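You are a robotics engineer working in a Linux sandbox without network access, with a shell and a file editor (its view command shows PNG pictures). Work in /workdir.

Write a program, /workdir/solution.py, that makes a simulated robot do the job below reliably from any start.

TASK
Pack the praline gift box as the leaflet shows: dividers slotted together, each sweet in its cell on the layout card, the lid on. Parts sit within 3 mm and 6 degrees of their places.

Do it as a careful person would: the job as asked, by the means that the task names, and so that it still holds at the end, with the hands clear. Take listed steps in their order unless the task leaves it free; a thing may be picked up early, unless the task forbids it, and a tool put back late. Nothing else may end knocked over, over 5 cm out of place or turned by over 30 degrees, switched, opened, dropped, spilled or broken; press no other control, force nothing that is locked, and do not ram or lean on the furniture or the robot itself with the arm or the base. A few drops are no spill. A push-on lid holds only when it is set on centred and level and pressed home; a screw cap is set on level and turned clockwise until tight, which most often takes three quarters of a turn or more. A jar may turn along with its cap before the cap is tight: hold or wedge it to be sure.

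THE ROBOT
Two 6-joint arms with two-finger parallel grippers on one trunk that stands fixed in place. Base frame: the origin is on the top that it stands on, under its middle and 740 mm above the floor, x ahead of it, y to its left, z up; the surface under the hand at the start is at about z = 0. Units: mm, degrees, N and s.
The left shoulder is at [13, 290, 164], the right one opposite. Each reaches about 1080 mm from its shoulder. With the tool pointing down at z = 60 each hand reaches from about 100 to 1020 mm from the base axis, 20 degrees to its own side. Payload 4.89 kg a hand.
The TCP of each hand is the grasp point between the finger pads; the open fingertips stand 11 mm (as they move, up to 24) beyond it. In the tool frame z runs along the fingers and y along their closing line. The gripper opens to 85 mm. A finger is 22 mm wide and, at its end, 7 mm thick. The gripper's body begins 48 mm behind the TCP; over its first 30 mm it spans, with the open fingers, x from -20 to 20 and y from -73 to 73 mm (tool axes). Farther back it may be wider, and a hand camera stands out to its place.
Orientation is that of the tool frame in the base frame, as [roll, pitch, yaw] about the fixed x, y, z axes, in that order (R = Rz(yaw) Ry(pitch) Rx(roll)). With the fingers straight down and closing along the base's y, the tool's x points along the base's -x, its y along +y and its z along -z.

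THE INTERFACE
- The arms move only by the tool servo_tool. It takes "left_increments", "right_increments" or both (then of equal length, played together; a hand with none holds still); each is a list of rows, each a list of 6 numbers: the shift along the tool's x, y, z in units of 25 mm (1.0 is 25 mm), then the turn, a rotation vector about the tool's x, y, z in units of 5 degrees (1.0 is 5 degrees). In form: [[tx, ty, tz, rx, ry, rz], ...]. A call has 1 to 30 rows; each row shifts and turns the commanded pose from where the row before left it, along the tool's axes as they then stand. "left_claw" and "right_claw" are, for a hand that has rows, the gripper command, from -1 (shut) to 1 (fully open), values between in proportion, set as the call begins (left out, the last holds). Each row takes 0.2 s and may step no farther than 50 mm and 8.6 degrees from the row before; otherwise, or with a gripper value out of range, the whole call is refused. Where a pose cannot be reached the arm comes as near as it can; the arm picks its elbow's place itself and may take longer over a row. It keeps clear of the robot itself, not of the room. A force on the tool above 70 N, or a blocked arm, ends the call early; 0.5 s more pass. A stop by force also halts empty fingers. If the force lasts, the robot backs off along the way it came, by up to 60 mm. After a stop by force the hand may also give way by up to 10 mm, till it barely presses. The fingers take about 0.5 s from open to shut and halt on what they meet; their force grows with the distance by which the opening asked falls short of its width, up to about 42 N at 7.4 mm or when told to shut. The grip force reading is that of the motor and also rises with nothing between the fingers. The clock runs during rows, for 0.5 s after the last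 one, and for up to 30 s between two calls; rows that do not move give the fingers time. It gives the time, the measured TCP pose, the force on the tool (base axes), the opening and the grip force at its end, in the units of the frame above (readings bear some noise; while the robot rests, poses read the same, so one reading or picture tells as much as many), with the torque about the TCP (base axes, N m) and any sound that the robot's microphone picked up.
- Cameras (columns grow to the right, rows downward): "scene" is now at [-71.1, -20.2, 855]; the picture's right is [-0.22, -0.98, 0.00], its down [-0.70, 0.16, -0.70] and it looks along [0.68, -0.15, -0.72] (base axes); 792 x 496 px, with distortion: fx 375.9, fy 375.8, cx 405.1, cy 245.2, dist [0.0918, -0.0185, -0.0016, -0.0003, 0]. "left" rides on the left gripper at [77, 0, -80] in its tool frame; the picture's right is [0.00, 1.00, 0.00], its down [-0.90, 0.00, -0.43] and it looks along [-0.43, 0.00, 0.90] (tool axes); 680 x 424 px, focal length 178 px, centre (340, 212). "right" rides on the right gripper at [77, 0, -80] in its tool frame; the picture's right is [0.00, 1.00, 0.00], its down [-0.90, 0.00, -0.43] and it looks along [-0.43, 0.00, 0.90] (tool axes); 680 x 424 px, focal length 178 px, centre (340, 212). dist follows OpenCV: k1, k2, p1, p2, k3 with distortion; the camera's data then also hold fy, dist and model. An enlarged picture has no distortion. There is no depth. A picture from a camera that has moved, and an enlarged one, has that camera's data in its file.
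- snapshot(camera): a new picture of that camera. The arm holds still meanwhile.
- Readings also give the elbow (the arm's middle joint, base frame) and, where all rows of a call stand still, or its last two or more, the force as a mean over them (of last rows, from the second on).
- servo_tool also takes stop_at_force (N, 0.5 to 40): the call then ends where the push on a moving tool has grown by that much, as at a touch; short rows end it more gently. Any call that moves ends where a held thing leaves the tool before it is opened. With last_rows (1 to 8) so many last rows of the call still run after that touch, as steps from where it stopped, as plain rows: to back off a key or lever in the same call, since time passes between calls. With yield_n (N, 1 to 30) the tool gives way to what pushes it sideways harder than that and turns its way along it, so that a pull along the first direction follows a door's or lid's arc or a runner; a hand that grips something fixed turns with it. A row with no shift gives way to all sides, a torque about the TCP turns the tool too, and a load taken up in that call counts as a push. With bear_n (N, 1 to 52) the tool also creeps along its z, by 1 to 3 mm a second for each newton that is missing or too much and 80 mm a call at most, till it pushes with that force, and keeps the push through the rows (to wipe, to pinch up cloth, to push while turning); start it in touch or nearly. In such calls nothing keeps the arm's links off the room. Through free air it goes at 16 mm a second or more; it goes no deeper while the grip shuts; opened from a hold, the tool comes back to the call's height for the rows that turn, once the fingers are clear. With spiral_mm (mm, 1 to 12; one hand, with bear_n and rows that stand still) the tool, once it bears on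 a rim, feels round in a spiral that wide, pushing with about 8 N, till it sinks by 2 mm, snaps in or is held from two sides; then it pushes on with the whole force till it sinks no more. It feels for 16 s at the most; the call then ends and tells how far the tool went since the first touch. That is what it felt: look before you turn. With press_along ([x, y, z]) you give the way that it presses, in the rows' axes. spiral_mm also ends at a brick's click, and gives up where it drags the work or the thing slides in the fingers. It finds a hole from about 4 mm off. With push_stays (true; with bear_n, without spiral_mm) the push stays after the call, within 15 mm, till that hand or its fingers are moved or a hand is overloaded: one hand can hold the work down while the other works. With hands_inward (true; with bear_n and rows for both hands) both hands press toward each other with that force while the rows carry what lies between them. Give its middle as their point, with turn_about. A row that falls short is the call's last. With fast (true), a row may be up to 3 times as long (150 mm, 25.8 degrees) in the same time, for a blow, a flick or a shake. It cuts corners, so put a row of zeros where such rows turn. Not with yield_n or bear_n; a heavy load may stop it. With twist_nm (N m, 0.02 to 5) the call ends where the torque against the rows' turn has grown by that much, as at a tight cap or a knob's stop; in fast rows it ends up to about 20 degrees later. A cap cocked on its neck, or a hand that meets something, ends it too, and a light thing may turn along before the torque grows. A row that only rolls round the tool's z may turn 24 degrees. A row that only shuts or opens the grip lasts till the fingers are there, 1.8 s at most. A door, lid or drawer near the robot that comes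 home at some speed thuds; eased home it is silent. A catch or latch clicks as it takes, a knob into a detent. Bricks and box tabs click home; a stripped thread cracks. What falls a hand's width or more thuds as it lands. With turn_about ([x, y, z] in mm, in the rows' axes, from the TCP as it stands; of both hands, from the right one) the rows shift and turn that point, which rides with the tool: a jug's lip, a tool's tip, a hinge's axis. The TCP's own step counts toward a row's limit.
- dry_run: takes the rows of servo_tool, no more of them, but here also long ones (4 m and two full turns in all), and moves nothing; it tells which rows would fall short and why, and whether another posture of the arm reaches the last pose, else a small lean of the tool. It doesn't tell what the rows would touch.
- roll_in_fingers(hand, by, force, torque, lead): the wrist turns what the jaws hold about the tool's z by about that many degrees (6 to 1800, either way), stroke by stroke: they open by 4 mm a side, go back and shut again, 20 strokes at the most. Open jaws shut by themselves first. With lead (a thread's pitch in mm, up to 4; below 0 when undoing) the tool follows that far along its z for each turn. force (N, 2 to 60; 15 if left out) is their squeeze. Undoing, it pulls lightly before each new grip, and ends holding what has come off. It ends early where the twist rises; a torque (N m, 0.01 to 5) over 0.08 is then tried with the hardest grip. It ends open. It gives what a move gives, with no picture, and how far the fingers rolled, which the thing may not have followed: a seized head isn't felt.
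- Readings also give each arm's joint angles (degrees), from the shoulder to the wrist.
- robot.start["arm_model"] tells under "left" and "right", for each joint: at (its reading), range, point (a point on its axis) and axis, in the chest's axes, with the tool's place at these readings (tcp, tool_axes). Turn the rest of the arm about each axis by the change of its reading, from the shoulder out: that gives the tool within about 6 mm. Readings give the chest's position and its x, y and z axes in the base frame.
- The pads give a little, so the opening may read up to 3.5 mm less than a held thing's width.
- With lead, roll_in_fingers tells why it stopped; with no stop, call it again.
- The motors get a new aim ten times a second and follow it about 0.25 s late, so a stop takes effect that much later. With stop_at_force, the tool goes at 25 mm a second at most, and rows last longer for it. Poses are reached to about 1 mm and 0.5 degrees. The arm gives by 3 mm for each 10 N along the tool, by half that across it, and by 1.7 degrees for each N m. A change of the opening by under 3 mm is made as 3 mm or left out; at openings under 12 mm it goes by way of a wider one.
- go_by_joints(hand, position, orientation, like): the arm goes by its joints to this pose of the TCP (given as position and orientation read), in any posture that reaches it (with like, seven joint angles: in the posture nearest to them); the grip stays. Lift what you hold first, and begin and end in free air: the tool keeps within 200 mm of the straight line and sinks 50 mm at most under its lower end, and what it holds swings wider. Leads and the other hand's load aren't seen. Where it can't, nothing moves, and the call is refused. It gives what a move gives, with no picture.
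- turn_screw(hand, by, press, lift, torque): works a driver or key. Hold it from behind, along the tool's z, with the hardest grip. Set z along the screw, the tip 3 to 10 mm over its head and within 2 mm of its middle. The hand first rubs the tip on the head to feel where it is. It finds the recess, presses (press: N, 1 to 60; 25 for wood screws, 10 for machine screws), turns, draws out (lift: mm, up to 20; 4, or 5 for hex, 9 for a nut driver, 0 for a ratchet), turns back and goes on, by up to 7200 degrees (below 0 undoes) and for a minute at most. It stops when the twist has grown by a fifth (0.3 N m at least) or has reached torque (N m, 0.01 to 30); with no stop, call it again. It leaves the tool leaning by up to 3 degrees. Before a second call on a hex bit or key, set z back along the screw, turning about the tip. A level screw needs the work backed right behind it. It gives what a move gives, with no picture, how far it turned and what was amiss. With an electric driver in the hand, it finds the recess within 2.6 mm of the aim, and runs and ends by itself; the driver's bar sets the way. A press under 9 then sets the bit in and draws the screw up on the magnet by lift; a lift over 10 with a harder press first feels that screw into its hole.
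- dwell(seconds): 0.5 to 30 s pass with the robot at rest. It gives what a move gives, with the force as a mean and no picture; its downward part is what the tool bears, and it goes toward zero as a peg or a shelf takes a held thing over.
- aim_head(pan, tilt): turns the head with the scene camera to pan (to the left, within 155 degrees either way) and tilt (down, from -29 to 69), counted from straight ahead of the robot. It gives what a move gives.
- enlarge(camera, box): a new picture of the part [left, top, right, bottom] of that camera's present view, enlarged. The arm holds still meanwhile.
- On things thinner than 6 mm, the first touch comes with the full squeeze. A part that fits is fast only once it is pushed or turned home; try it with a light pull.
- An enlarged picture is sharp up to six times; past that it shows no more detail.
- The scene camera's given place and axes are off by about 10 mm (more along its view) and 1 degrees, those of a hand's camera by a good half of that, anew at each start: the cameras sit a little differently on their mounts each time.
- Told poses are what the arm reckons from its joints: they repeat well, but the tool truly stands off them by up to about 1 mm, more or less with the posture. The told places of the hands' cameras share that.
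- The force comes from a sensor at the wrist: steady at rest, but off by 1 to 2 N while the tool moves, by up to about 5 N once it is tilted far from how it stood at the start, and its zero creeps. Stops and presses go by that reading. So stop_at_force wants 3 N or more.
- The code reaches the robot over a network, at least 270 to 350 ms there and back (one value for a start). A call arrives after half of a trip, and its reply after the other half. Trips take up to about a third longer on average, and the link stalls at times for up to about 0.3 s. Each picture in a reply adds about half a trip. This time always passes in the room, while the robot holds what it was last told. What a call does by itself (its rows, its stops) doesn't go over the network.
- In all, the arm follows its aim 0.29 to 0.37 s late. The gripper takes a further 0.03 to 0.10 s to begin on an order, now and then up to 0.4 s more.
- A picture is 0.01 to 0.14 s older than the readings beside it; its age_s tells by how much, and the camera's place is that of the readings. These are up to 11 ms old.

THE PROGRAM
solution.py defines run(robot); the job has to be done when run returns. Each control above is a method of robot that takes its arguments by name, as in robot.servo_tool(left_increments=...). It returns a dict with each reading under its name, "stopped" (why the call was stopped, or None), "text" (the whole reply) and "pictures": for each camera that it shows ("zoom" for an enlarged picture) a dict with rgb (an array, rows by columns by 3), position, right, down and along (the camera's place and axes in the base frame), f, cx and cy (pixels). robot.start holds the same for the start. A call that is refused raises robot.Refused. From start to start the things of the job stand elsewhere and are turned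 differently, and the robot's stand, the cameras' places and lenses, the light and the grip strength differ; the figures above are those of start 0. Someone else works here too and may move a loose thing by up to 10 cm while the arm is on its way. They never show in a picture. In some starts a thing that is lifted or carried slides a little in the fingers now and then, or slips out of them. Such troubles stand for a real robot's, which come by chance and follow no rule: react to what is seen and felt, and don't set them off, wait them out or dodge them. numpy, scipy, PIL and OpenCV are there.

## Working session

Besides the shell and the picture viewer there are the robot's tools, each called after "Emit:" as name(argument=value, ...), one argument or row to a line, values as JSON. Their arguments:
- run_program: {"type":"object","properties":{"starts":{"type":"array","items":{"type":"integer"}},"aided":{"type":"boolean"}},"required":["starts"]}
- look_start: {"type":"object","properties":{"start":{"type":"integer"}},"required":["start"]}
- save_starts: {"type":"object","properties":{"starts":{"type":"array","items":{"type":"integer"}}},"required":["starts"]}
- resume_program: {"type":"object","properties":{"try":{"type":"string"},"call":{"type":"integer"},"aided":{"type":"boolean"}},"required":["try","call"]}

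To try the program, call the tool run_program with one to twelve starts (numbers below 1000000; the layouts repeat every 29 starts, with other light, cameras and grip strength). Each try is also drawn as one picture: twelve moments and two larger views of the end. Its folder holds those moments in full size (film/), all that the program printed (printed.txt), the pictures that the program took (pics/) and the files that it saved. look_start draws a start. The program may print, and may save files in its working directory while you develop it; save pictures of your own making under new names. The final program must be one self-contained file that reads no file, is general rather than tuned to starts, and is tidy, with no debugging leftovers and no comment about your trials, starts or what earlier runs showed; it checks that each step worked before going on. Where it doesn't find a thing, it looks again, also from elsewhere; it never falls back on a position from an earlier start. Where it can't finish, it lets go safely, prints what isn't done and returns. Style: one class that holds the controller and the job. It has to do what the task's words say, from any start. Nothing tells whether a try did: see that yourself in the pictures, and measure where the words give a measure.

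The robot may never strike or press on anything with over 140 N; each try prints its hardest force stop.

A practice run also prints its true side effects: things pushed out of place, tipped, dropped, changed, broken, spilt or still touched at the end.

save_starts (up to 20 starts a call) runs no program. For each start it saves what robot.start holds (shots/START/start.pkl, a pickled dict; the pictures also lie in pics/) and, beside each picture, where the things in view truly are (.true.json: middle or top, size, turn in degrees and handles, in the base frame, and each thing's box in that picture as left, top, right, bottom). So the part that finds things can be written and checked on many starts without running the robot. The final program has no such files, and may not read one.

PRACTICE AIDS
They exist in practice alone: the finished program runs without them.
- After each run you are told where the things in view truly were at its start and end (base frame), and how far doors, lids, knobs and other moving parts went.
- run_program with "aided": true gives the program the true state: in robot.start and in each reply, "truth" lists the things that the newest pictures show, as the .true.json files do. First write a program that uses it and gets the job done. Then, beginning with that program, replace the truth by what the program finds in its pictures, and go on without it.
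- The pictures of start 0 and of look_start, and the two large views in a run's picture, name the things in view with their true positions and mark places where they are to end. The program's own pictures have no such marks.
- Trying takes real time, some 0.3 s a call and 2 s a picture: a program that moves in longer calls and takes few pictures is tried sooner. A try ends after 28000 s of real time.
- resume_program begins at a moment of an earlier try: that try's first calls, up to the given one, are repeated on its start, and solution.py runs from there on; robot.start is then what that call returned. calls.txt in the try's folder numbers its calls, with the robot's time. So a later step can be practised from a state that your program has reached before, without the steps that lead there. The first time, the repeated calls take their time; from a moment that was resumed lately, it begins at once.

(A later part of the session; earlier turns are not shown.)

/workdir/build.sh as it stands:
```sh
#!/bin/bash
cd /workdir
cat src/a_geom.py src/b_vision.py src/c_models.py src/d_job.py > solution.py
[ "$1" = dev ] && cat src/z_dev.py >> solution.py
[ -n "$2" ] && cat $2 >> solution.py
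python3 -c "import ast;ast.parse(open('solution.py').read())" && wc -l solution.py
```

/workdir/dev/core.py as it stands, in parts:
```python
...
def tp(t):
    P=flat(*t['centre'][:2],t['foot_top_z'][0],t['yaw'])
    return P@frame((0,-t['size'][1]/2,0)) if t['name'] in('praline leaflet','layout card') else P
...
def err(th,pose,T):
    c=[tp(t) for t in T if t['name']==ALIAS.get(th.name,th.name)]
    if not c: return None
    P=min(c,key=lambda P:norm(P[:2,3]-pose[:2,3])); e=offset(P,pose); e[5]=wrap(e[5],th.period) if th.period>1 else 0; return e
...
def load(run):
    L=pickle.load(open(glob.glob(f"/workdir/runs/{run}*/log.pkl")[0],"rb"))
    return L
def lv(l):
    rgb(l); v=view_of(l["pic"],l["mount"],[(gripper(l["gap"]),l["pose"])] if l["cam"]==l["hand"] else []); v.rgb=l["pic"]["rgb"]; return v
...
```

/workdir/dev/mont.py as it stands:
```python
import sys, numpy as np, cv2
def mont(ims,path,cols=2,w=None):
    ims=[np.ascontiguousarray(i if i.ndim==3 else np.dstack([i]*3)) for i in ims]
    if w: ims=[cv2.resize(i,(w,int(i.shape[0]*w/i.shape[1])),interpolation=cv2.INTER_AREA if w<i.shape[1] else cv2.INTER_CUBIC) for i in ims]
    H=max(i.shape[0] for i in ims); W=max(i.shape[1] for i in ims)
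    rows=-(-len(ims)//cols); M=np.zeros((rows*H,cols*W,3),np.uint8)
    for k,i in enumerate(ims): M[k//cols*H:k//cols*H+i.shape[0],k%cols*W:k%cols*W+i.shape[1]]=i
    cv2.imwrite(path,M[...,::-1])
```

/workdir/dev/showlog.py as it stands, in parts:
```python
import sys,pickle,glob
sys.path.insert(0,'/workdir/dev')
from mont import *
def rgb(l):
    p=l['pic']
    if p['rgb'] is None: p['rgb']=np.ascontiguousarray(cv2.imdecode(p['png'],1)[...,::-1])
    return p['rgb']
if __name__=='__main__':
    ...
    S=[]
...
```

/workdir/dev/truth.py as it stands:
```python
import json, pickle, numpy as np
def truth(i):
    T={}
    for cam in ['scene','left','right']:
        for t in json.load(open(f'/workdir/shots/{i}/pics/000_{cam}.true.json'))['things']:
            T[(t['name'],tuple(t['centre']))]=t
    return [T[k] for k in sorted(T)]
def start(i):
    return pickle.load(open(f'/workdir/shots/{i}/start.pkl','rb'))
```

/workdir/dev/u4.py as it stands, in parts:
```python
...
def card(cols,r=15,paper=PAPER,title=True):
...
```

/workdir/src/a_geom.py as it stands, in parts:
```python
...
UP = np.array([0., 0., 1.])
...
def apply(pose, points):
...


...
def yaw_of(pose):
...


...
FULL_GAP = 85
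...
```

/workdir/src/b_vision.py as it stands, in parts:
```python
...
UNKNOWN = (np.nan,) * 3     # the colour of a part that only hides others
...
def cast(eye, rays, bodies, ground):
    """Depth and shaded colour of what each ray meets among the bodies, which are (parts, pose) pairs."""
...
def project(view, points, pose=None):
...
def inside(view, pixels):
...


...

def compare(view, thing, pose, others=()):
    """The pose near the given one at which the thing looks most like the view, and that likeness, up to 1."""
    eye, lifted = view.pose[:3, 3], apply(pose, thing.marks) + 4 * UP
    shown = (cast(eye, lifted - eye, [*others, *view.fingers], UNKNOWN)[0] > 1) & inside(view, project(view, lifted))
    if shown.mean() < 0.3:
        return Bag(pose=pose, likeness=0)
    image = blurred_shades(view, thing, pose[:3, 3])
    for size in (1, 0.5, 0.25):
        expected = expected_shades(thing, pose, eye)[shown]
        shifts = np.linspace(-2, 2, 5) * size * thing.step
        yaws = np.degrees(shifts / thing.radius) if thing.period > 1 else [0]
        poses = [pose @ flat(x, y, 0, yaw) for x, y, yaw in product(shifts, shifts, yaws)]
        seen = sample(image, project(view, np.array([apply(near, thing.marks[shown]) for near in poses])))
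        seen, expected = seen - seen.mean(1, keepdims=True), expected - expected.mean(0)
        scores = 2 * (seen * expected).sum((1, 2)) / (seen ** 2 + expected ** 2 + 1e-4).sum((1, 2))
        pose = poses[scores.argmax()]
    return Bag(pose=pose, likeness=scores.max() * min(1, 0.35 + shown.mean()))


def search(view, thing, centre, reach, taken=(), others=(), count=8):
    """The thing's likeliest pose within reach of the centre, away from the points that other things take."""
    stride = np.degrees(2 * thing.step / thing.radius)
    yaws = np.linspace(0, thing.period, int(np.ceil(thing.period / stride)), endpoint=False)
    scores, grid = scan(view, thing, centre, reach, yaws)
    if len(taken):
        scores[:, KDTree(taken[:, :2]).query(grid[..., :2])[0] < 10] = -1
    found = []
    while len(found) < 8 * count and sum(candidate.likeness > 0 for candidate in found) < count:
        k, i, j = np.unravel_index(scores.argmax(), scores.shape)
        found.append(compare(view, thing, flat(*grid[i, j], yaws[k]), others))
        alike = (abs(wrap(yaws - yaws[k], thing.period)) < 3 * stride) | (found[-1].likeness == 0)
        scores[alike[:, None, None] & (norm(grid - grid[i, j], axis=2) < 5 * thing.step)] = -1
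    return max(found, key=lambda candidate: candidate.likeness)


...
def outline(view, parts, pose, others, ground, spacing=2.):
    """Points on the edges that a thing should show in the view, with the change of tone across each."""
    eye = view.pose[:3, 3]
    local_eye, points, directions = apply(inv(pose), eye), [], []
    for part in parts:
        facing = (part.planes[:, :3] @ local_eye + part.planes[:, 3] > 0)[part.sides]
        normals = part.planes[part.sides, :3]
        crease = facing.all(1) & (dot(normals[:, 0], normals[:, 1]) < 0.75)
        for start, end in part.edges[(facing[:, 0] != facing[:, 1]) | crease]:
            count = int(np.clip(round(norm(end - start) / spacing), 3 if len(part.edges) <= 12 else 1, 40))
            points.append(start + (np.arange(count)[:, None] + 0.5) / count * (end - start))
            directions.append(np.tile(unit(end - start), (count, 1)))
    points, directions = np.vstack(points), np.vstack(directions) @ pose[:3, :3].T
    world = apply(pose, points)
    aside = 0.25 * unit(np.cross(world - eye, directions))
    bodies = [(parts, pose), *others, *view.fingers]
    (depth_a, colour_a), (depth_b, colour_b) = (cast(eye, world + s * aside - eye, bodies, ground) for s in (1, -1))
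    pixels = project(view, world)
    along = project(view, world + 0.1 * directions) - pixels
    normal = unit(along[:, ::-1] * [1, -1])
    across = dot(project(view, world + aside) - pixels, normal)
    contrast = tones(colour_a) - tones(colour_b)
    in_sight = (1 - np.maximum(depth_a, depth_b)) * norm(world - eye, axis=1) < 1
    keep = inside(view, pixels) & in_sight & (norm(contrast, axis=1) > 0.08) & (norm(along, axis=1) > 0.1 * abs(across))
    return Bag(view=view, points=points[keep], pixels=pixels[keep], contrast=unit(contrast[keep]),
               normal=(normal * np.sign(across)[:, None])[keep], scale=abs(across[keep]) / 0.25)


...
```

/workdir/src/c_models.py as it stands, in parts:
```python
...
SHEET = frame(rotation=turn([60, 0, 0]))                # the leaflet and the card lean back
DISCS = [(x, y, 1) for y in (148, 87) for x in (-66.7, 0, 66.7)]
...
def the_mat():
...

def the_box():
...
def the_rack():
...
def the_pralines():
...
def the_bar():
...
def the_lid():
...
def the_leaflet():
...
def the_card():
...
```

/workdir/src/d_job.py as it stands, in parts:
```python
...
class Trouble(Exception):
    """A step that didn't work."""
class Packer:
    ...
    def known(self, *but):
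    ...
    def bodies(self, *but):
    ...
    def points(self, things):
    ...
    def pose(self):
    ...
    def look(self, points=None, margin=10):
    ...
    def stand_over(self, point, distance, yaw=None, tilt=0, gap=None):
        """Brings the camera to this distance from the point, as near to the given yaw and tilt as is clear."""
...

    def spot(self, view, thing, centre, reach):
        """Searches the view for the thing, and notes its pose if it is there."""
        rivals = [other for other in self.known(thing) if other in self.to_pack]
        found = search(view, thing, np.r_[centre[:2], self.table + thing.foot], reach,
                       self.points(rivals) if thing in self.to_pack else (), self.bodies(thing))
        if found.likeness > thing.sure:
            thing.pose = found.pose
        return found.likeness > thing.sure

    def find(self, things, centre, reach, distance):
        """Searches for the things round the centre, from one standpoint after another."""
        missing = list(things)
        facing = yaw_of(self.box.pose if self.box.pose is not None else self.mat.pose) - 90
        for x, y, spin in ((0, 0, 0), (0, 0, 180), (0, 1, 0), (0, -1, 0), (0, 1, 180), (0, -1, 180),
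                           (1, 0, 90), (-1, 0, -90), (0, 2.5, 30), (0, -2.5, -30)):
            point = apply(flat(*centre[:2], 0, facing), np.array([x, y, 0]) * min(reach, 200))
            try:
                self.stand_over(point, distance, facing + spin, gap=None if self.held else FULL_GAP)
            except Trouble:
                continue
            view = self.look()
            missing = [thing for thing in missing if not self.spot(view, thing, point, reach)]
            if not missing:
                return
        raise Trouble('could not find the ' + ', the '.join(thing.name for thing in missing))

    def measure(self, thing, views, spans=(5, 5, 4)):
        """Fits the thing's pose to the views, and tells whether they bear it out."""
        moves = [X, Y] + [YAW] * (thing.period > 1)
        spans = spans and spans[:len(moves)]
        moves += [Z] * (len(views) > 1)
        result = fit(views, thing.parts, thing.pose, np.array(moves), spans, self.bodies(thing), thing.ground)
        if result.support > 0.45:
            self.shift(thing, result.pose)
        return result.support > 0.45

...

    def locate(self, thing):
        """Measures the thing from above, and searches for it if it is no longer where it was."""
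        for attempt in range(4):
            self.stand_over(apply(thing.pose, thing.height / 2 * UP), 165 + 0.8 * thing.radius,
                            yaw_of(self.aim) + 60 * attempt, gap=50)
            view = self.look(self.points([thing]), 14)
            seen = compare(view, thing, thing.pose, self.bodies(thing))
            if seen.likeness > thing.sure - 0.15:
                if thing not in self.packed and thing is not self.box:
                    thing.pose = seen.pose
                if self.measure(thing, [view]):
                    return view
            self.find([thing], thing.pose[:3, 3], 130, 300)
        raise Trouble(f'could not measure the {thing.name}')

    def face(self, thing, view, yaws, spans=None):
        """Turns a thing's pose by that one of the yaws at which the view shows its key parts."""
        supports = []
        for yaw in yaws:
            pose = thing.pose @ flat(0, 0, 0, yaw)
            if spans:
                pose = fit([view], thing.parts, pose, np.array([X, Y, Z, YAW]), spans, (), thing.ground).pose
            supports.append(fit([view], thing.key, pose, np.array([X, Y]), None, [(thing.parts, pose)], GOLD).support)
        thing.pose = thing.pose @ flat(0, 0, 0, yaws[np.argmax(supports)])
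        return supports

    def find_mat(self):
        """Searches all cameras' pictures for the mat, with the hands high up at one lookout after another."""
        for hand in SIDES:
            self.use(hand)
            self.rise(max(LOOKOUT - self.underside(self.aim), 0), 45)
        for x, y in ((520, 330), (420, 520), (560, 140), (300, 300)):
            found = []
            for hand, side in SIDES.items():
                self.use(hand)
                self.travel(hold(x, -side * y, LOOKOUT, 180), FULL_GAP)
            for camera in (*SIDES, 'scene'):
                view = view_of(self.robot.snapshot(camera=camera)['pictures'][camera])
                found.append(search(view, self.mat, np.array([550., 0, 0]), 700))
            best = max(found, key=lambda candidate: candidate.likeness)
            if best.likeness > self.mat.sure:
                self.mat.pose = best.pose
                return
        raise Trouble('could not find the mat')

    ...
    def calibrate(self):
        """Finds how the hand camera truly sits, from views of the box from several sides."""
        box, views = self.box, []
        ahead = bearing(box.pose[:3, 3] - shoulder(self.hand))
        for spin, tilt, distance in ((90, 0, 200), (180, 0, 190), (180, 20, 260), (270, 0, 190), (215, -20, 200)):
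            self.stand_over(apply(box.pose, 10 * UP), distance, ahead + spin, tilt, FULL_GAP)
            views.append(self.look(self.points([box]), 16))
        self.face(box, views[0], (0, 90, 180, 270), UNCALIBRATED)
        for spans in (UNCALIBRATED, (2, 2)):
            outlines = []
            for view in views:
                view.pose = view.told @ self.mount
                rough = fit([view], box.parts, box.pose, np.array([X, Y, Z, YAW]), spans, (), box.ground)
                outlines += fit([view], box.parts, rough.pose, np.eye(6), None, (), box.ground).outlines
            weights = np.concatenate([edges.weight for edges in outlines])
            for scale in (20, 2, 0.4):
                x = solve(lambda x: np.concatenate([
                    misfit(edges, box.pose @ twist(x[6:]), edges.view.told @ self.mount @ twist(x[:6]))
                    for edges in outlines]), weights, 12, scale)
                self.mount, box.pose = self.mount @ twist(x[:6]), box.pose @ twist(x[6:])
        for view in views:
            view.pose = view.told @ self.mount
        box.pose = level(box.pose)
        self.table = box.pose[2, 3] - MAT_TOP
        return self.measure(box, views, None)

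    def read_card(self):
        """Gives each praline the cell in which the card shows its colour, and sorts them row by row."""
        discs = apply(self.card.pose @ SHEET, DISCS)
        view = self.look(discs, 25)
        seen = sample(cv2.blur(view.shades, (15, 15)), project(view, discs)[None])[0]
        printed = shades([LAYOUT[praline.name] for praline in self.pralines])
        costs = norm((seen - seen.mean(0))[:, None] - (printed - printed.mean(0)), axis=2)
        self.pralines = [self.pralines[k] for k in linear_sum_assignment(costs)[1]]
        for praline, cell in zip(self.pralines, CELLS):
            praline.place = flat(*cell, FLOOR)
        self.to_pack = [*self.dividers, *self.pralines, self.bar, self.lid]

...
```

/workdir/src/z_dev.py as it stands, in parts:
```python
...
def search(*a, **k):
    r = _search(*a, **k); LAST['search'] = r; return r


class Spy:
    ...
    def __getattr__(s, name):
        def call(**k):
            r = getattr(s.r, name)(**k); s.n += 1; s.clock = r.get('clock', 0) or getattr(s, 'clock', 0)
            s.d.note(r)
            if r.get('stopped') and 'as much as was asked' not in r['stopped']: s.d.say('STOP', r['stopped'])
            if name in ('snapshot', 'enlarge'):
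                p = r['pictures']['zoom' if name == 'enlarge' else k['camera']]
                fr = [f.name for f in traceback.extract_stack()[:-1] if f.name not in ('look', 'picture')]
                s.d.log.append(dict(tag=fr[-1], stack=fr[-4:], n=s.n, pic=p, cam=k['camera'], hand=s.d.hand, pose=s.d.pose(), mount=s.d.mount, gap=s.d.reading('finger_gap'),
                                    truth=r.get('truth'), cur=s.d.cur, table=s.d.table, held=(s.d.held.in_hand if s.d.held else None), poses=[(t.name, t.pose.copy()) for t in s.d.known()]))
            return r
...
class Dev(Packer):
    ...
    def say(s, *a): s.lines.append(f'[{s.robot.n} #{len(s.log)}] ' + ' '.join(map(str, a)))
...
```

View /workdir/dev/a.png

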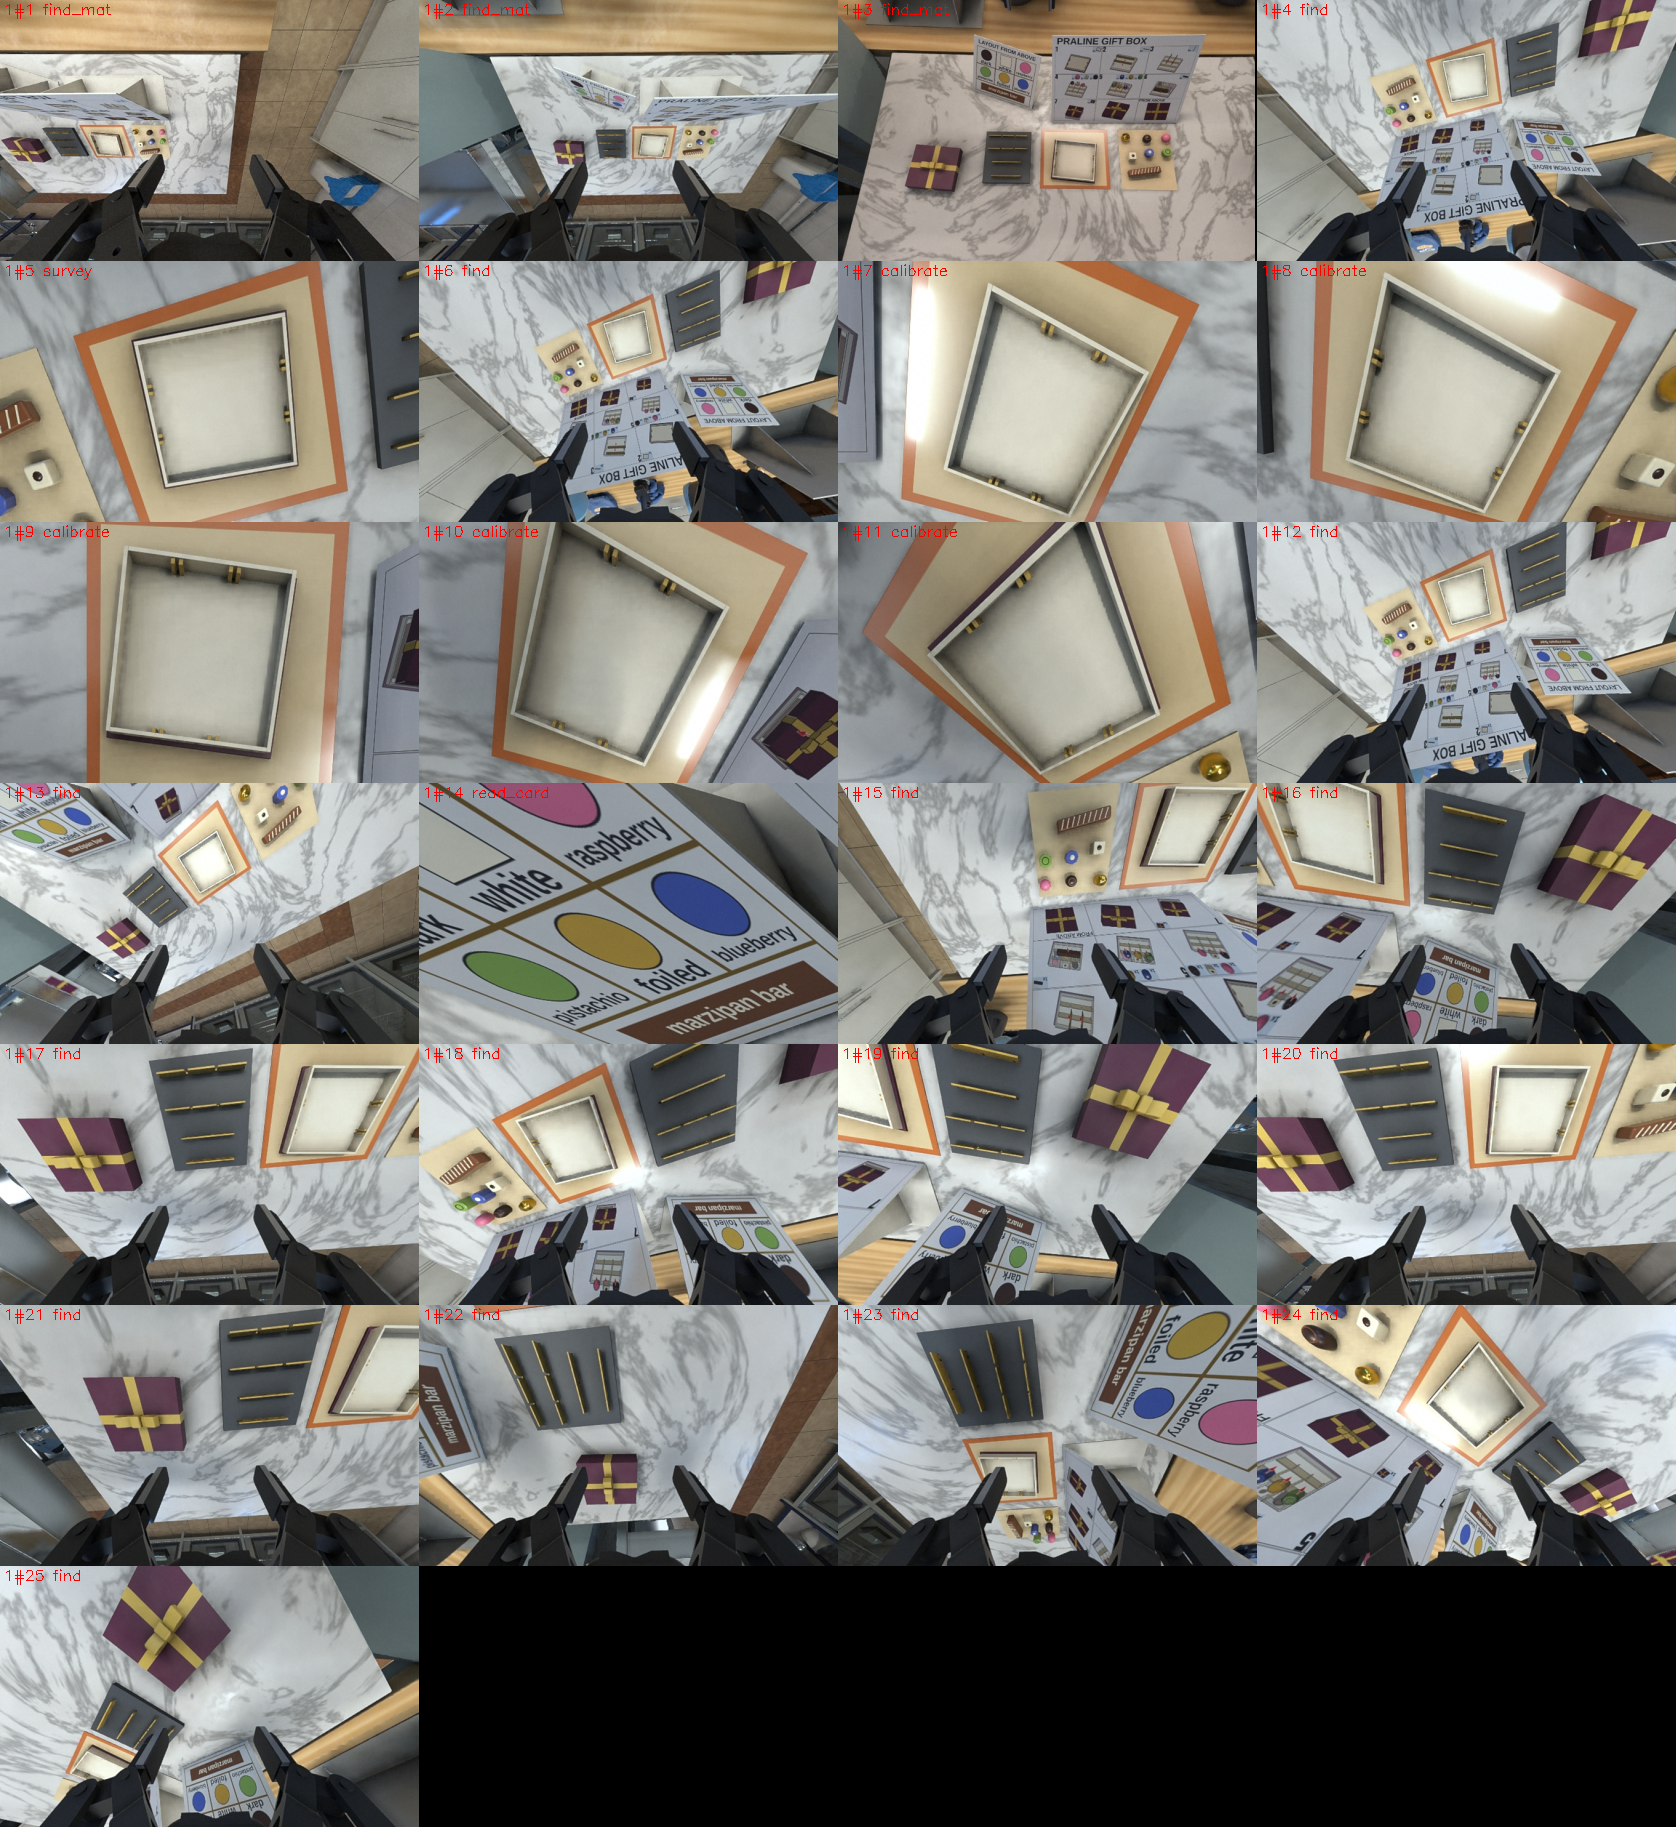

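```bash
cd /workdir/dev && python3 u5.py; cat ../runs/021*/printed.txt | head -60; cat x1.py; cat ../start0/pics/000_right.json
```

```text
find [ 76.78   0.42 -79.27 -20.02 -19.97  88.36]
survey [ 76.78   0.42 -79.27 -20.01 -19.98  88.38]
find [ 76.56   0.09 -79.63 -20.08 -20.01  88.25]
calibrate [ 77.23  -0.16 -79.61 -20.   -19.93  88.15]
calibrate [ 77.31   0.03 -79.13 -20.01 -19.95  88.5 ]
calibrate [ 76.84   1.13 -80.15 -20.   -19.99  88.3 ]
calibrate [ 77.     0.09 -79.54 -20.06 -19.95  88.38]
calibrate [ 77.3    0.09 -79.4  -20.04 -19.83  88.24]
find [ 76.36  -0.37 -79.54 -20.06 -20.04  88.4 ]
find [ 77.39  -0.29 -79.3  -19.98 -19.96  88.14]
read_card [ 77.42  -0.43 -79.3  -19.98 -19.96  88.1 ]
    0.88 [ 0.   -0.05  0.05  0.27  0.08 -0.  ]
    0.89 [-0.08 -0.01  0.04 -0.04  0.17 -0.02]
    0.86 [-0.08  0.02 -0.18  0.1  -0.    0.01]
    0.9 [ 0.07 -0.09  0.13 -0.14 -0.13  0.  ]
    0.95 [ 0.11  0.18 -0.1  -0.41  0.13 -0.14]
[-1.64 -5.54  6.82  0.52  0.48  0.07] [ 0.56  0.6  -0.93 -0.03 -0.01  0.21]
    0.96 [ 0.02  0.02 -0.08 -0.06  0.25 -0.02]
    0.91 [ 0.05 -0.06  0.09  0.1  -0.03 -0.  ]
    0.9 [ 0.26 -0.08 -0.35 -0.04 -0.03  0.01]
    0.91 [-0.03  0.05 -0.15 -0.01  0.02  0.01]
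    0.87 [ 0.07 -0.07  0.06 -0.01 -0.07  0.02]
    0.88 [ 0.06  0.04  0.08 -0.02 -0.08 -0.01]
    0.9 [-0.09  0.1  -0.14 -0.1  -0.07 -0.01]
    0.87 [-0.21 -0.09  0.13 -0.07  0.02 -0.01]
    0.93 [-0.1   0.09 -0.07  0.01 -0.05  0.01]
    0.91 [-0.08 -0.21  0.12  0.01  0.1  -0.03]
    0.92 [-0.02  0.03  0.12 -0.    0.09 -0.03]
    0.91 [ 0.11 -0.03 -0.11  0.05  0.04 -0.02]
[-2.68 -5.15  6.83  0.63  0.51  0.68] [ 0.42  0.64 -0.73  0.06 -0.02 -0.34]
    0.93 [-0.03 -0.    0.05 -0.04 -0.04  0.01]
    0.86 [ 0.02  0.08  0.22 -0.13 -0.13  0.02]
    0.94 [-0.   -0.02 -0.09 -0.07 -0.22  0.01]
    0.89 [-0.   -0.03  0.05  0.03 -0.06 -0.02]
    0.93 [-0.    0.02 -0.17  0.17 -0.05  0.01]
[-2.97 -5.36  6.9   0.57  0.5   0.95] [ 0.33  0.49 -0.77  0.05  0.03 -0.61]
    0.88 [ 0.11  0.03  0.01 -0.02 -0.14  0.02]
    0.89 [-0.1  -0.05 -0.04  0.1  -0.04 -0.01]
    0.85 [-0.07  0.18 -0.18  0.07  0.09 -0.04]
    0.9 [ 0.23 -0.2   0.09 -0.01  0.05  0.02]
    0.96 [ 0.12  0.18 -0.21 -0.07 -0.03  0.  ]
    0.96 [ 0.    0.01 -0.08 -0.07  0.22 -0.02]
    0.91 [ 0.05 -0.05  0.09  0.09 -0.04 -0.01]
    0.9 [ 0.24 -0.09 -0.35 -0.04 -0.04  0.01]
    0.91 [-0.03  0.06 -0.15 -0.01  0.01  0.01]
    0.87 [ 0.1  -0.05  0.06  0.02 -0.08  0.02]
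    0.88 [ 0.08  0.06  0.08 -0.01 -0.1  -0.01]
    0.9 [-0.09  0.14 -0.13 -0.08 -0.09 -0.01]
    0.87 [-0.17 -0.06  0.12 -0.06 -0.01 -0.02]
    0.93 [-0.11  0.09 -0.07  0.01 -0.06  0.01]
    0.91 [-0.07 -0.24  0.12  0.01  0.06 -0.03]
    0.92 [-0.01 -0.    0.11  0.    0.05 -0.03]
    0.91 [ 0.15 -0.08 -0.11  0.04 -0.   -0.02]
    0.92 [-0.16 -0.05  0.13  0.01  0.12 -0.  ]
    0.86 [-0.01 -0.18  0.31 -0.02 -0.15  0.  ]
    0.93 [ 0.09 -0.15 -0.01 -0.   -0.08 -0.  ]
    0.89 [-0.08  0.08  0.09  0.    0.02 -0.02]
    0.93 [-0.09  0.04 -0.1   0.07  0.03 -0.01]
[-2.67 -5.15  6.78  0.63  0.49  0.69] [ 0.4   0.64 -0.69  0.05  0.01 -0.35]
40 read [ 0.14 -0.06 -0.21  0.05 -0.1  -0.15] later [0.1  0.01 0.1 ] cam [ 0.54  0.15  0.59  0.02 -0.19 -0.16] later [0.03 0.02 0.12]
40 read [ 0.2  -0.06 -0.88 -0.02  0.02 -0.08] later [0.17 0.04 0.71] cam [ 0.37 -0.48  0.4   0.05  0.06 -0.14] later [0.03 0.1  0.03]
40 read [ 0.39  0.03 -0.2  -0.01  0.22 -0.04] later [ 0.  0. -0.] cam [ 0.56 -0.01  0.3  -0.07  0.16 -0.11] later [ 0.14 -0.09  0.12]
40 read [ 0.47 -0.32 -0.05 -0.24 -0.08  0.09] later [-0.1   0.02 -0.2 ] cam [ 0.39 -0.74  0.53 -0.16 -0.16  0.03] later [-0.02  0.09 -0.12]
40 read [-0.01 -0.58 -0.08  0.23 -0.14  0.13] later [-0.19  0.12  0.02] cam [ 0.29 -0.66  0.68  0.2   0.03  0.09] later [ 0.03  0.13 -0.16]
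40 read [ 0.18 -0.2  -0.32 -0.15 -0.06  0.1 ] later [0. 0. 0.] cam [ 0.06 -0.37  0.23 -0.07 -0.2   0.08] later [-0.01  0.2   0.07]
40 read [ 0.29 -0.58 -0.36  0.09  0.02 -0.07] later [ 0.    0.01 -0.1 ] cam [ 0.63 -0.49  0.08 -0.03 -0.03 -0.05] later [ 0.08 -0.01  0.09]
40 read [-0.09 -0.49  0.   -0.04 -0.05 -0.03] later [-0.09  0.2   0.2 ] cam [ 0.13 -0.18  1.11  0.04  0.09 -0.05] later [-0.08  0.12  0.02]
4 read [ 0.2  -0.16  0.14 -0.13  0.07  0.1 ] later [-0.  -0.  -0.3] cam [ 0.2  -0.06  0.65 -0.18  0.05  0.07] later [-0.02 -0.1  -0.12]
4 read [-0.05 -0.15  0.36 -0.3  -0.12 -0.07] later [ 0.  -0.1  0. ] cam [ 0.13 -0.29  0.94 -0.26 -0.14 -0.09] later [-0.   -0.01  0.1 ]
4 read [ 0.09  0.14  0.2  -0.16 -0.08  0.22] later [-0.  0.  0.] cam [ 0.38  0.17  0.89 -0.1  -0.09  0.11] later [-0.09 -0.1   0.01]
4 read [-0.04 -0.22 -0.24  0.1   0.01  0.02] later [-0.   0.2 -0. ] cam [ 0.3   0.12  0.31  0.14 -0.02 -0.08] later [-0.01  0.12 -0.01]
4 read [ 0.42 -0.18 -0.78  0.03 -0.11 -0.02] later [-0.  -0.2  0.3] cam [ 0.62 -0.6  -0.08  0.07 -0.07 -0.03] later [ 0.01 -0.01  0.01]
4 read [-0.44  0.11  0.54 -0.09 -0.11  0.29] later [ 0.   0.1 -0.2] cam [-0.12  0.1   1.15 -0.16 -0.15  0.16] later [-0.01  0.01 -0.11]
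4 read [-0.07  0.1  -0.02 -0.1   0.28  0.18] later [ 0.  -0.1 -0.1] cam [ 0.26  0.04  0.4  -0.06  0.25  0.07] later [ 0. -0.  0.]
4 read [-0.05  0.17  0.4   0.05 -0.1   0.08] later [-0.   -0.19 -0.8 ] cam [ 0.16  0.01  0.02  0.1  -0.15 -0.03] later [-0.08 -0.    0.02]
0.4 read [-0.21 -0.61  0.43  0.14  0.14  0.01] later [ 0.1  0.1 -0.2] cam [ 0.02 -0.62  1.05  0.07  0.11 -0.12] later [-0.01  0.01 -0.11]
0.4 read [ 0.29 -0.61 -0.14  0.08  0.06  0.03] later [0.1 0.  0.1] cam [ 0.5  -0.52  0.66  0.1   0.11 -0.09] later [ 0. -0.  0.]
0.4 read [ 0.28 -0.29  0.18  0.1   0.18 -0.03] later [ 0.  0. -0.] cam [ 0.4  -0.21  0.89  0.13  0.14 -0.15] later [-0. -0. -0.]
0.4 read [ 0.52 -0.2   0.13  0.07  0.14  0.  ] later [ 0.  0. -0.] cam [ 0.64 -0.12  0.84  0.09  0.1  -0.11] later [-0.01 -0.   -0.01]
0.4 read [ 0.61 -0.77 -0.01  0.07  0.17  0.01] later [ 0.  0. -0.] cam [ 0.72 -0.69  0.7   0.1   0.12 -0.11] later [ 0.   -0.01  0.  ]
0.4 read [-0.01 -0.26  0.47  0.08  0.18 -0.01] later [ 0.  -0.  -0.1] cam [ 0.21 -0.39  0.98  0.11  0.14 -0.13] later [-0.01 -0.   -0.01]
0.4 read [ 0.4   0.18  0.16  0.03  0.05 -0.04] later [0. 0. 0.] cam [ 0.43  0.43  0.79  0.07  0.12 -0.14] later [-0.  0.  0.]
0.4 read [ 0.43 -0.3  -0.65  0.06  0.09  0.04] later [ 0.1 -0.1  0.1] cam [ 0.67 -0.42  0.28  0.08  0.16 -0.07] later [-0.   0.   0.1]
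dict_keys(['stopped', 'text', 'taken', 'truth', 'pictures'])
def run(robot):
    s=Packer(robot); s.use('right'); s.rise(420-s.aim[2,3],45); s.go(hold(740,-300,250,180)); s.go(hold(750,-210,90,180))
    rng=np.random.default_rng(1); cmd=s.aim; base=cmd; rows=[]
    CAM=frame((77,0,-80),np.array([[0,-.9031,-.4294],[1,0,0],[0,-.4294,.9031]]))
    for k in range(24):
        amp=(40,4,.4)[k//8]
        G=base@twist(rng.uniform(-1,1,6)*[amp,amp,amp/2,amp/8,amp/8,amp/8])
        P=[cmd]+sweep('right',cmd,G,45); s.state=robot.servo_tool(right_increments=[(offset(a,b)/ROW_UNITS).tolist() for a,b in zip(P,P[1:])]); cmd=G
        a=s.pose(); r=robot.snapshot(camera='right'); c=view_of(r['pictures']['right']).told@inv(CAM)
        s.state=robot.dwell(seconds=1); b=s.pose(); c2=view_of(robot.snapshot(camera='right')['pictures']['right']).told@inv(CAM)
        print(amp,'read',offset(G,a),'later',offset(a,b)[:3],'cam',offset(G,c),'later',offset(c,c2)[:3])
    print(r.keys())
{"position": [422.7, -417.1, 322.6], "right": [0.0028, 1.0, 0.0015], "down": [0.9035, -0.0032, 0.4285], "along": [0.4285, 0.0001, -0.9035], "f": 178.1, "cx": 340.0, "cy": 212.0, "age_s": 0.036}
```

```bash
cd /workdir/dev && cat > u6.py <<'EOF'
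from core import *
L=load('020'); l=L[14]; v=lv(l)
K={k.name:k for k in [the_mat(),the_box(),the_rack(),the_lid(),the_leaflet(),the_card(),the_bar(),*the_pralines()]}
P=dict(l['poses']); print(list(P))
others=[(K[n].looks,p) for n,p in P.items()]
T=truth(1); c=np.median([P[n][:3,3] for n in P if 'praline' in n],axis=0)
im=cv2.resize(v.rgb,None,fx=2.4,fy=2.4)
for n in ('dark praline','foiled praline','white praline','marzipan bar'):
    k=K[n]; f=search(v,k,c,150,np.vstack([apply(P[m],K[m].body) for m in P if 'praline' in m]),others)
    t=tp([t for t in T if t['name']==n][0]); t[2,3]-=.9
    g=compare(v,k,t,others)
    eye=v.pose[:3,3]; lifted=apply(f.pose,k.marks)+4*UP; shown=(cast(eye,lifted-eye,others,UNKNOWN)[0]>1)
    print(n,f.likeness,shown.mean(),err(k,f.pose,T),'true',g.likeness,err(k,g.pose,T))
    for p in project(v,apply(f.pose,k.marks)): cv2.circle(im,tuple((p*2.4).astype(int)),1,(255,0,0),-1)
cv2.imwrite('a.png',im[:520,500:1400,::-1])
EOF
python3 u6.py
```

```text
['mat', 'box', 'rack', 'leaflet', 'layout card', 'raspberry praline', 'pistachio praline', 'blueberry praline', 'lid']
dark praline 0.9070055048242748 0.49640287769784175 [54.72 81.33 -0.92  0.    0.    0.  ] true 0.84161633 [ 0.5  0.  -0.9  0.   0.   0. ]
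foiled praline 0.79818696 1.0 [11.02  0.78 -0.92  0.    0.    0.  ] true 0.78623337 [ 2.   0.  -0.9  0.   0.   0. ]
white praline 0.809651 1.0 [ 0.69 -0.57 -0.92 -0.   -0.   -7.53] true 0.80449307 [ 0.53 -0.53 -0.9   0.    0.   -1.88]
marzipan bar 0.67903477 1.0 [ 2.46  1.01 -0.92  0.    0.    1.57] true 0.6787078 [ 2.46  1.01 -0.9   0.    0.    1.13]
```

View /workdir/dev/a.png

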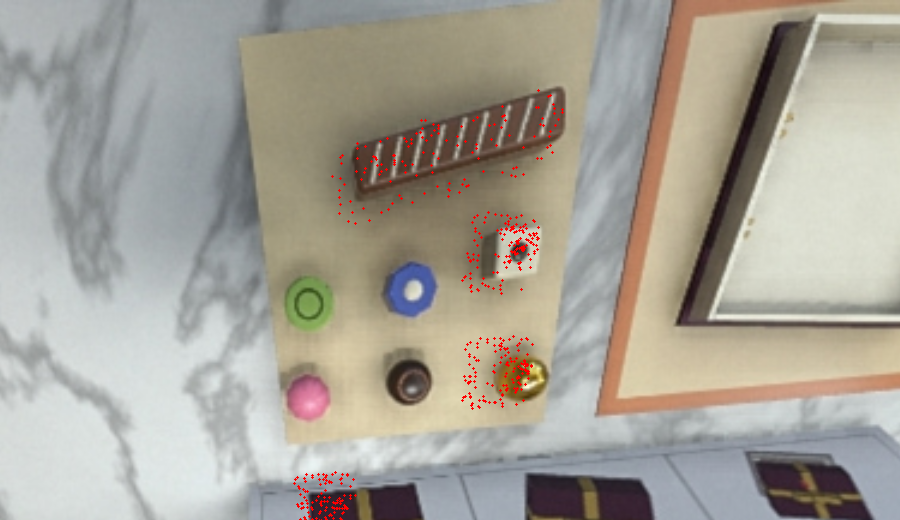

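```bash
cd /workdir && python3 - <<'EOF'
import re
def sub(f,a,b):
    s=open(f).read(); assert s.count(a)==1,(f,a,s.count(a)); open(f,'w').write(s.replace(a,b))
V='src/b_vision.py'; J='src/d_job.py'; D='src/z_dev.py'
sub(V,'''def compare(view, thing, pose, others=()):
    """The pose near the given one at which the thing looks most like the view, and that likeness, up to 1."""
    eye, lifted = view.pose[:3, 3], apply(pose, thing.marks) + 4 * UP
    shown = (cast(eye, lifted - eye, [*others, *view.fingers], UNKNOWN)[0] > 1) & inside(view, project(view, lifted))
    if shown.mean() < 0.3:
''','''def in_sight(view, points, others):
    eye = view.pose[:3, 3]
    return (cast(eye, points - eye, [*others, *view.fingers], UNKNOWN)[0] > 1) & inside(view, project(view, points))


def compare(view, thing, pose, others=()):
    """The pose near the given one at which the thing looks most like the view, and that likeness, up to 1."""
    eye, shown = view.pose[:3, 3], in_sight(view, apply(pose, thing.marks) + 4 * UP, others)
    if shown.mean() < 0.3:
''')
sub(V,'min(1, 0.35 + shown.mean())','min(1, 0.2 + shown.mean())')
sub(V,'''    """The thing's likeliest pose within reach of the centre, away from the points that other things take."""''',
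'''    """The thing's likeliest poses within reach of the centre, away from the points that other things take."""''')
sub(V,'''    return max(found, key=lambda candidate: candidate.likeness)''','''    return sorted(found, key=lambda candidate: -candidate.likeness)''')
sub(V,'''    in_sight = (1 - np.maximum(depth_a, depth_b)) * norm(world - eye, axis=1) < 1
    keep = inside(view, pixels) & in_sight &''','''    unhidden = (1 - np.maximum(depth_a, depth_b)) * norm(world - eye, axis=1) < 1
    keep = inside(view, pixels) & unhidden &''')
s=open(J).read()
a=s.index('    def spot('); b=s.index('    def find(')
s=s[:a]+'''    def candidates(self, view, thing, centre, reach, count):
        rivals = self.known(thing, self.mat, self.box, self.rack) if thing in self.to_pack else ()
        return search(view, thing, np.r_[centre[:2], self.table + thing.foot], reach,
                      self.points(rivals), self.bodies(thing), count)

    def recognise(self, view, thing, centre):
        """Notes the thing's pose if the view shows it close to the centre."""
        found = self.candidates(view, thing, centre, 4 * thing.step, 3)[0]
        if found.likeness > thing.sure:
            thing.pose = found.pose
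        return found.likeness > thing.sure

    def spot(self, view, thing, centre, reach):
        """Searches the view for the thing, and checks the likeliest places in enlarged pictures."""
        return any(self.recognise(self.look(apply(found.pose, thing.body), 20), thing, found.pose[:3, 3])
                   for found in self.candidates(view, thing, centre, reach, 8)[:3] if found.likeness > thing.sure - 0.2)

'''+s[b:]
s=s.replace('''            view = self.look()
            missing =''','''            view = self.look(point[None], reach + 30)
            missing =''')
a=s.index('    def locate('); b=s.index('    def face(')
s=s[:a]+'''    def locate(self, thing):
        """Measures the thing from above, and searches for it if it is no longer where it was."""
        for attempt in range(4):
            self.stand_over(apply(thing.pose, thing.height / 2 * UP), 165 + 0.8 * thing.radius,
                            yaw_of(self.aim) + 60 * attempt, gap=50)
            view = self.look(self.points([thing]), 20)
            if self.boxed(thing) or self.recognise(view, thing, thing.pose[:3, 3]):
                if self.measure(thing, [view], (9, 9, 4)):
                    return view
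            self.find([thing], thing.pose[:3, 3], 130, 300)
        raise Trouble(f'could not measure the {thing.name}')

    def boxed(self, thing):
        return (abs(apply(inv(self.box.pose), thing.pose[:3, 3])[:2]) < 60).all()

'''+s[b:]
s=s.replace("found.append(search(view, self.mat, np.array([550., 0, 0]), 700))","found += search(view, self.mat, np.array([550., 0, 0]), 700)")
s=s.replace('''        for spin, tilt, distance in ((90, 0, 200), (180, 0, 190), (180, 20, 260), (270, 0, 190), (215, -20, 200)):
            self.stand_over(apply(box.pose, 10 * UP), distance, ahead + spin, tilt, FULL_GAP)
''','''        for aside, spin, tilt, distance in ((0, 90, 0, 200), (90, 180, 0, 190), (-90, 180, 0, 190),
                                            (0, 180, 20, 260), (0, 270, 0, 190), (0, 215, -20, 200)):
            self.stand_over(apply(box.pose, (aside, 0, 10)), distance, ahead + spin, tilt, FULL_GAP)
''')
s=s.replace('''        discs = apply(self.card.pose @ SHEET, DISCS)
        view = self.look(discs, 25)
''','''        discs = apply(self.card.pose @ SHEET, DISCS)
        for spin in (0, -45, 45, -90, 90, 180):
            self.stand_over(apply(self.card.pose, (0, -140, 0)), 340, yaw_of(self.card.pose) - 90 + spin)
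            view = self.look(discs, 25)
            if in_sight(view, discs, self.bodies(self.card)).all():
                break
        else:
            raise Trouble('could not read the layout card')
''')
open(J,'w').write(s)
s=open(D).read()
s=s.replace("LAST['search'] = r; return r","LAST['search'] = r[0]; return r")
a=s.index('    def spot('); b=s.index('    def measure(')
s=s[:a]+'''    def candidates(s, view, th, c, r, n):
        f = super().candidates(view, th, c, r, n); s.say('spot' if n > 3 else '  recog', th.name, '; '.join(f'{g.likeness:.2f} ' + s.err(th, g.pose) for g in f[:2 if n > 3 else 1])); return f
'''+s[b:]
s=s.replace("if f.name not in ('look', 'picture')","if f.name not in ('look', 'picture', '<genexpr>', '<listcomp>')")
open(D,'w').write(s)
EOF
./build.sh dev
```

```text
1192 solution.py
```

Emit:
run_program(
  starts=[1],
  aided=true,
)

```text
start 1: the program ran to its end; ended at 210 s after 84 calls; force stops 0; side effects: none; picture: runs/022_start1/film.png
truly, at the start (base frame, mm): gift box middle [761.0, -202.0, 11.0], turned 85.0 degrees; long divider middle [728.0, -415.0, 15.0], turned 90.0 degrees; short divider middle [816.0, -415.0, 15.0], turned 90.0 degrees; long divider middle [684.0, -415.0, 15.0], turned 90.0 degrees; short divider middle [772.0, -415.0, 15.0], turned 90.0 degrees; dark praline middle [686.0, 36.0, 16.0], turned 90.0 degrees; white praline middle [748.0, -18.0, 15.0], turned 90.0 degrees; raspberry praline middle [682.0, 98.0, 16.0], turned 89.0 degrees; pistachio praline middle [733.0, 92.0, 15.0], turned 105.0 degrees; foiled praline middle [681.0, -33.0, 16.0], turned 72.0 degrees; blueberry praline middle [735.0, 37.0, 15.0], turned 93.0 degrees; marzipan bar middle [796.0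, 15.0, 15.0], turned 98.0 degrees; ribboned lid middle [790.0, -634.0, 26.0], turned 85.0 degrees; layout card middle [482.0, -425.0, 89.0], turned 70.0 degrees; praline leaflet middle [530.0, -67.0, 133.0], turned 91.0 degrees
truly, at the end (base frame, mm): gift box middle [761.0, -202.0, 11.0], turned 85.0 degrees; long divider middle [728.0, -415.0, 15.0], turned 90.0 degrees; short divider middle [816.0, -415.0, 15.0], turned 90.0 degrees; long divider middle [684.0, -415.0, 15.0], turned 90.0 degrees; short divider middle [772.0, -415.0, 15.0], turned 90.0 degrees; dark praline middle [686.0, 36.0, 16.0], turned 90.0 degrees; white praline middle [748.0, -18.0, 15.0], turned 90.0 degrees; raspberry praline middle [682.0, 98.0, 16.0], turned 89.0 degrees; pistachio praline middle [733.0, 92.0, 15.0], turned 105.0 degrees; foiled praline middle [681.0, -33.0, 16.0], turned 72.0 degrees; blueberry praline middle [735.0, 37.0, 15.0], turned 93.0 degrees; marzipan bar middle [796.0, 15.0, 15.0], turned 98.0 degrees; ribboned lid middle [790.0, -634.0, 26.0], turned 85.0 degrees; layout card middle [482.0, -425.0, 89.0], turned 70.0 degrees
Gave up: could not find the long divider, the short divider, the short divider. Not packed: long divider, long divider, short divider, short divider, dark praline, white praline, raspberry praline, pistachio praline, foiled praline, blueberry praline, marzipan bar, lid.
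calls 84 pics 52 cpu 58 wall 197
```

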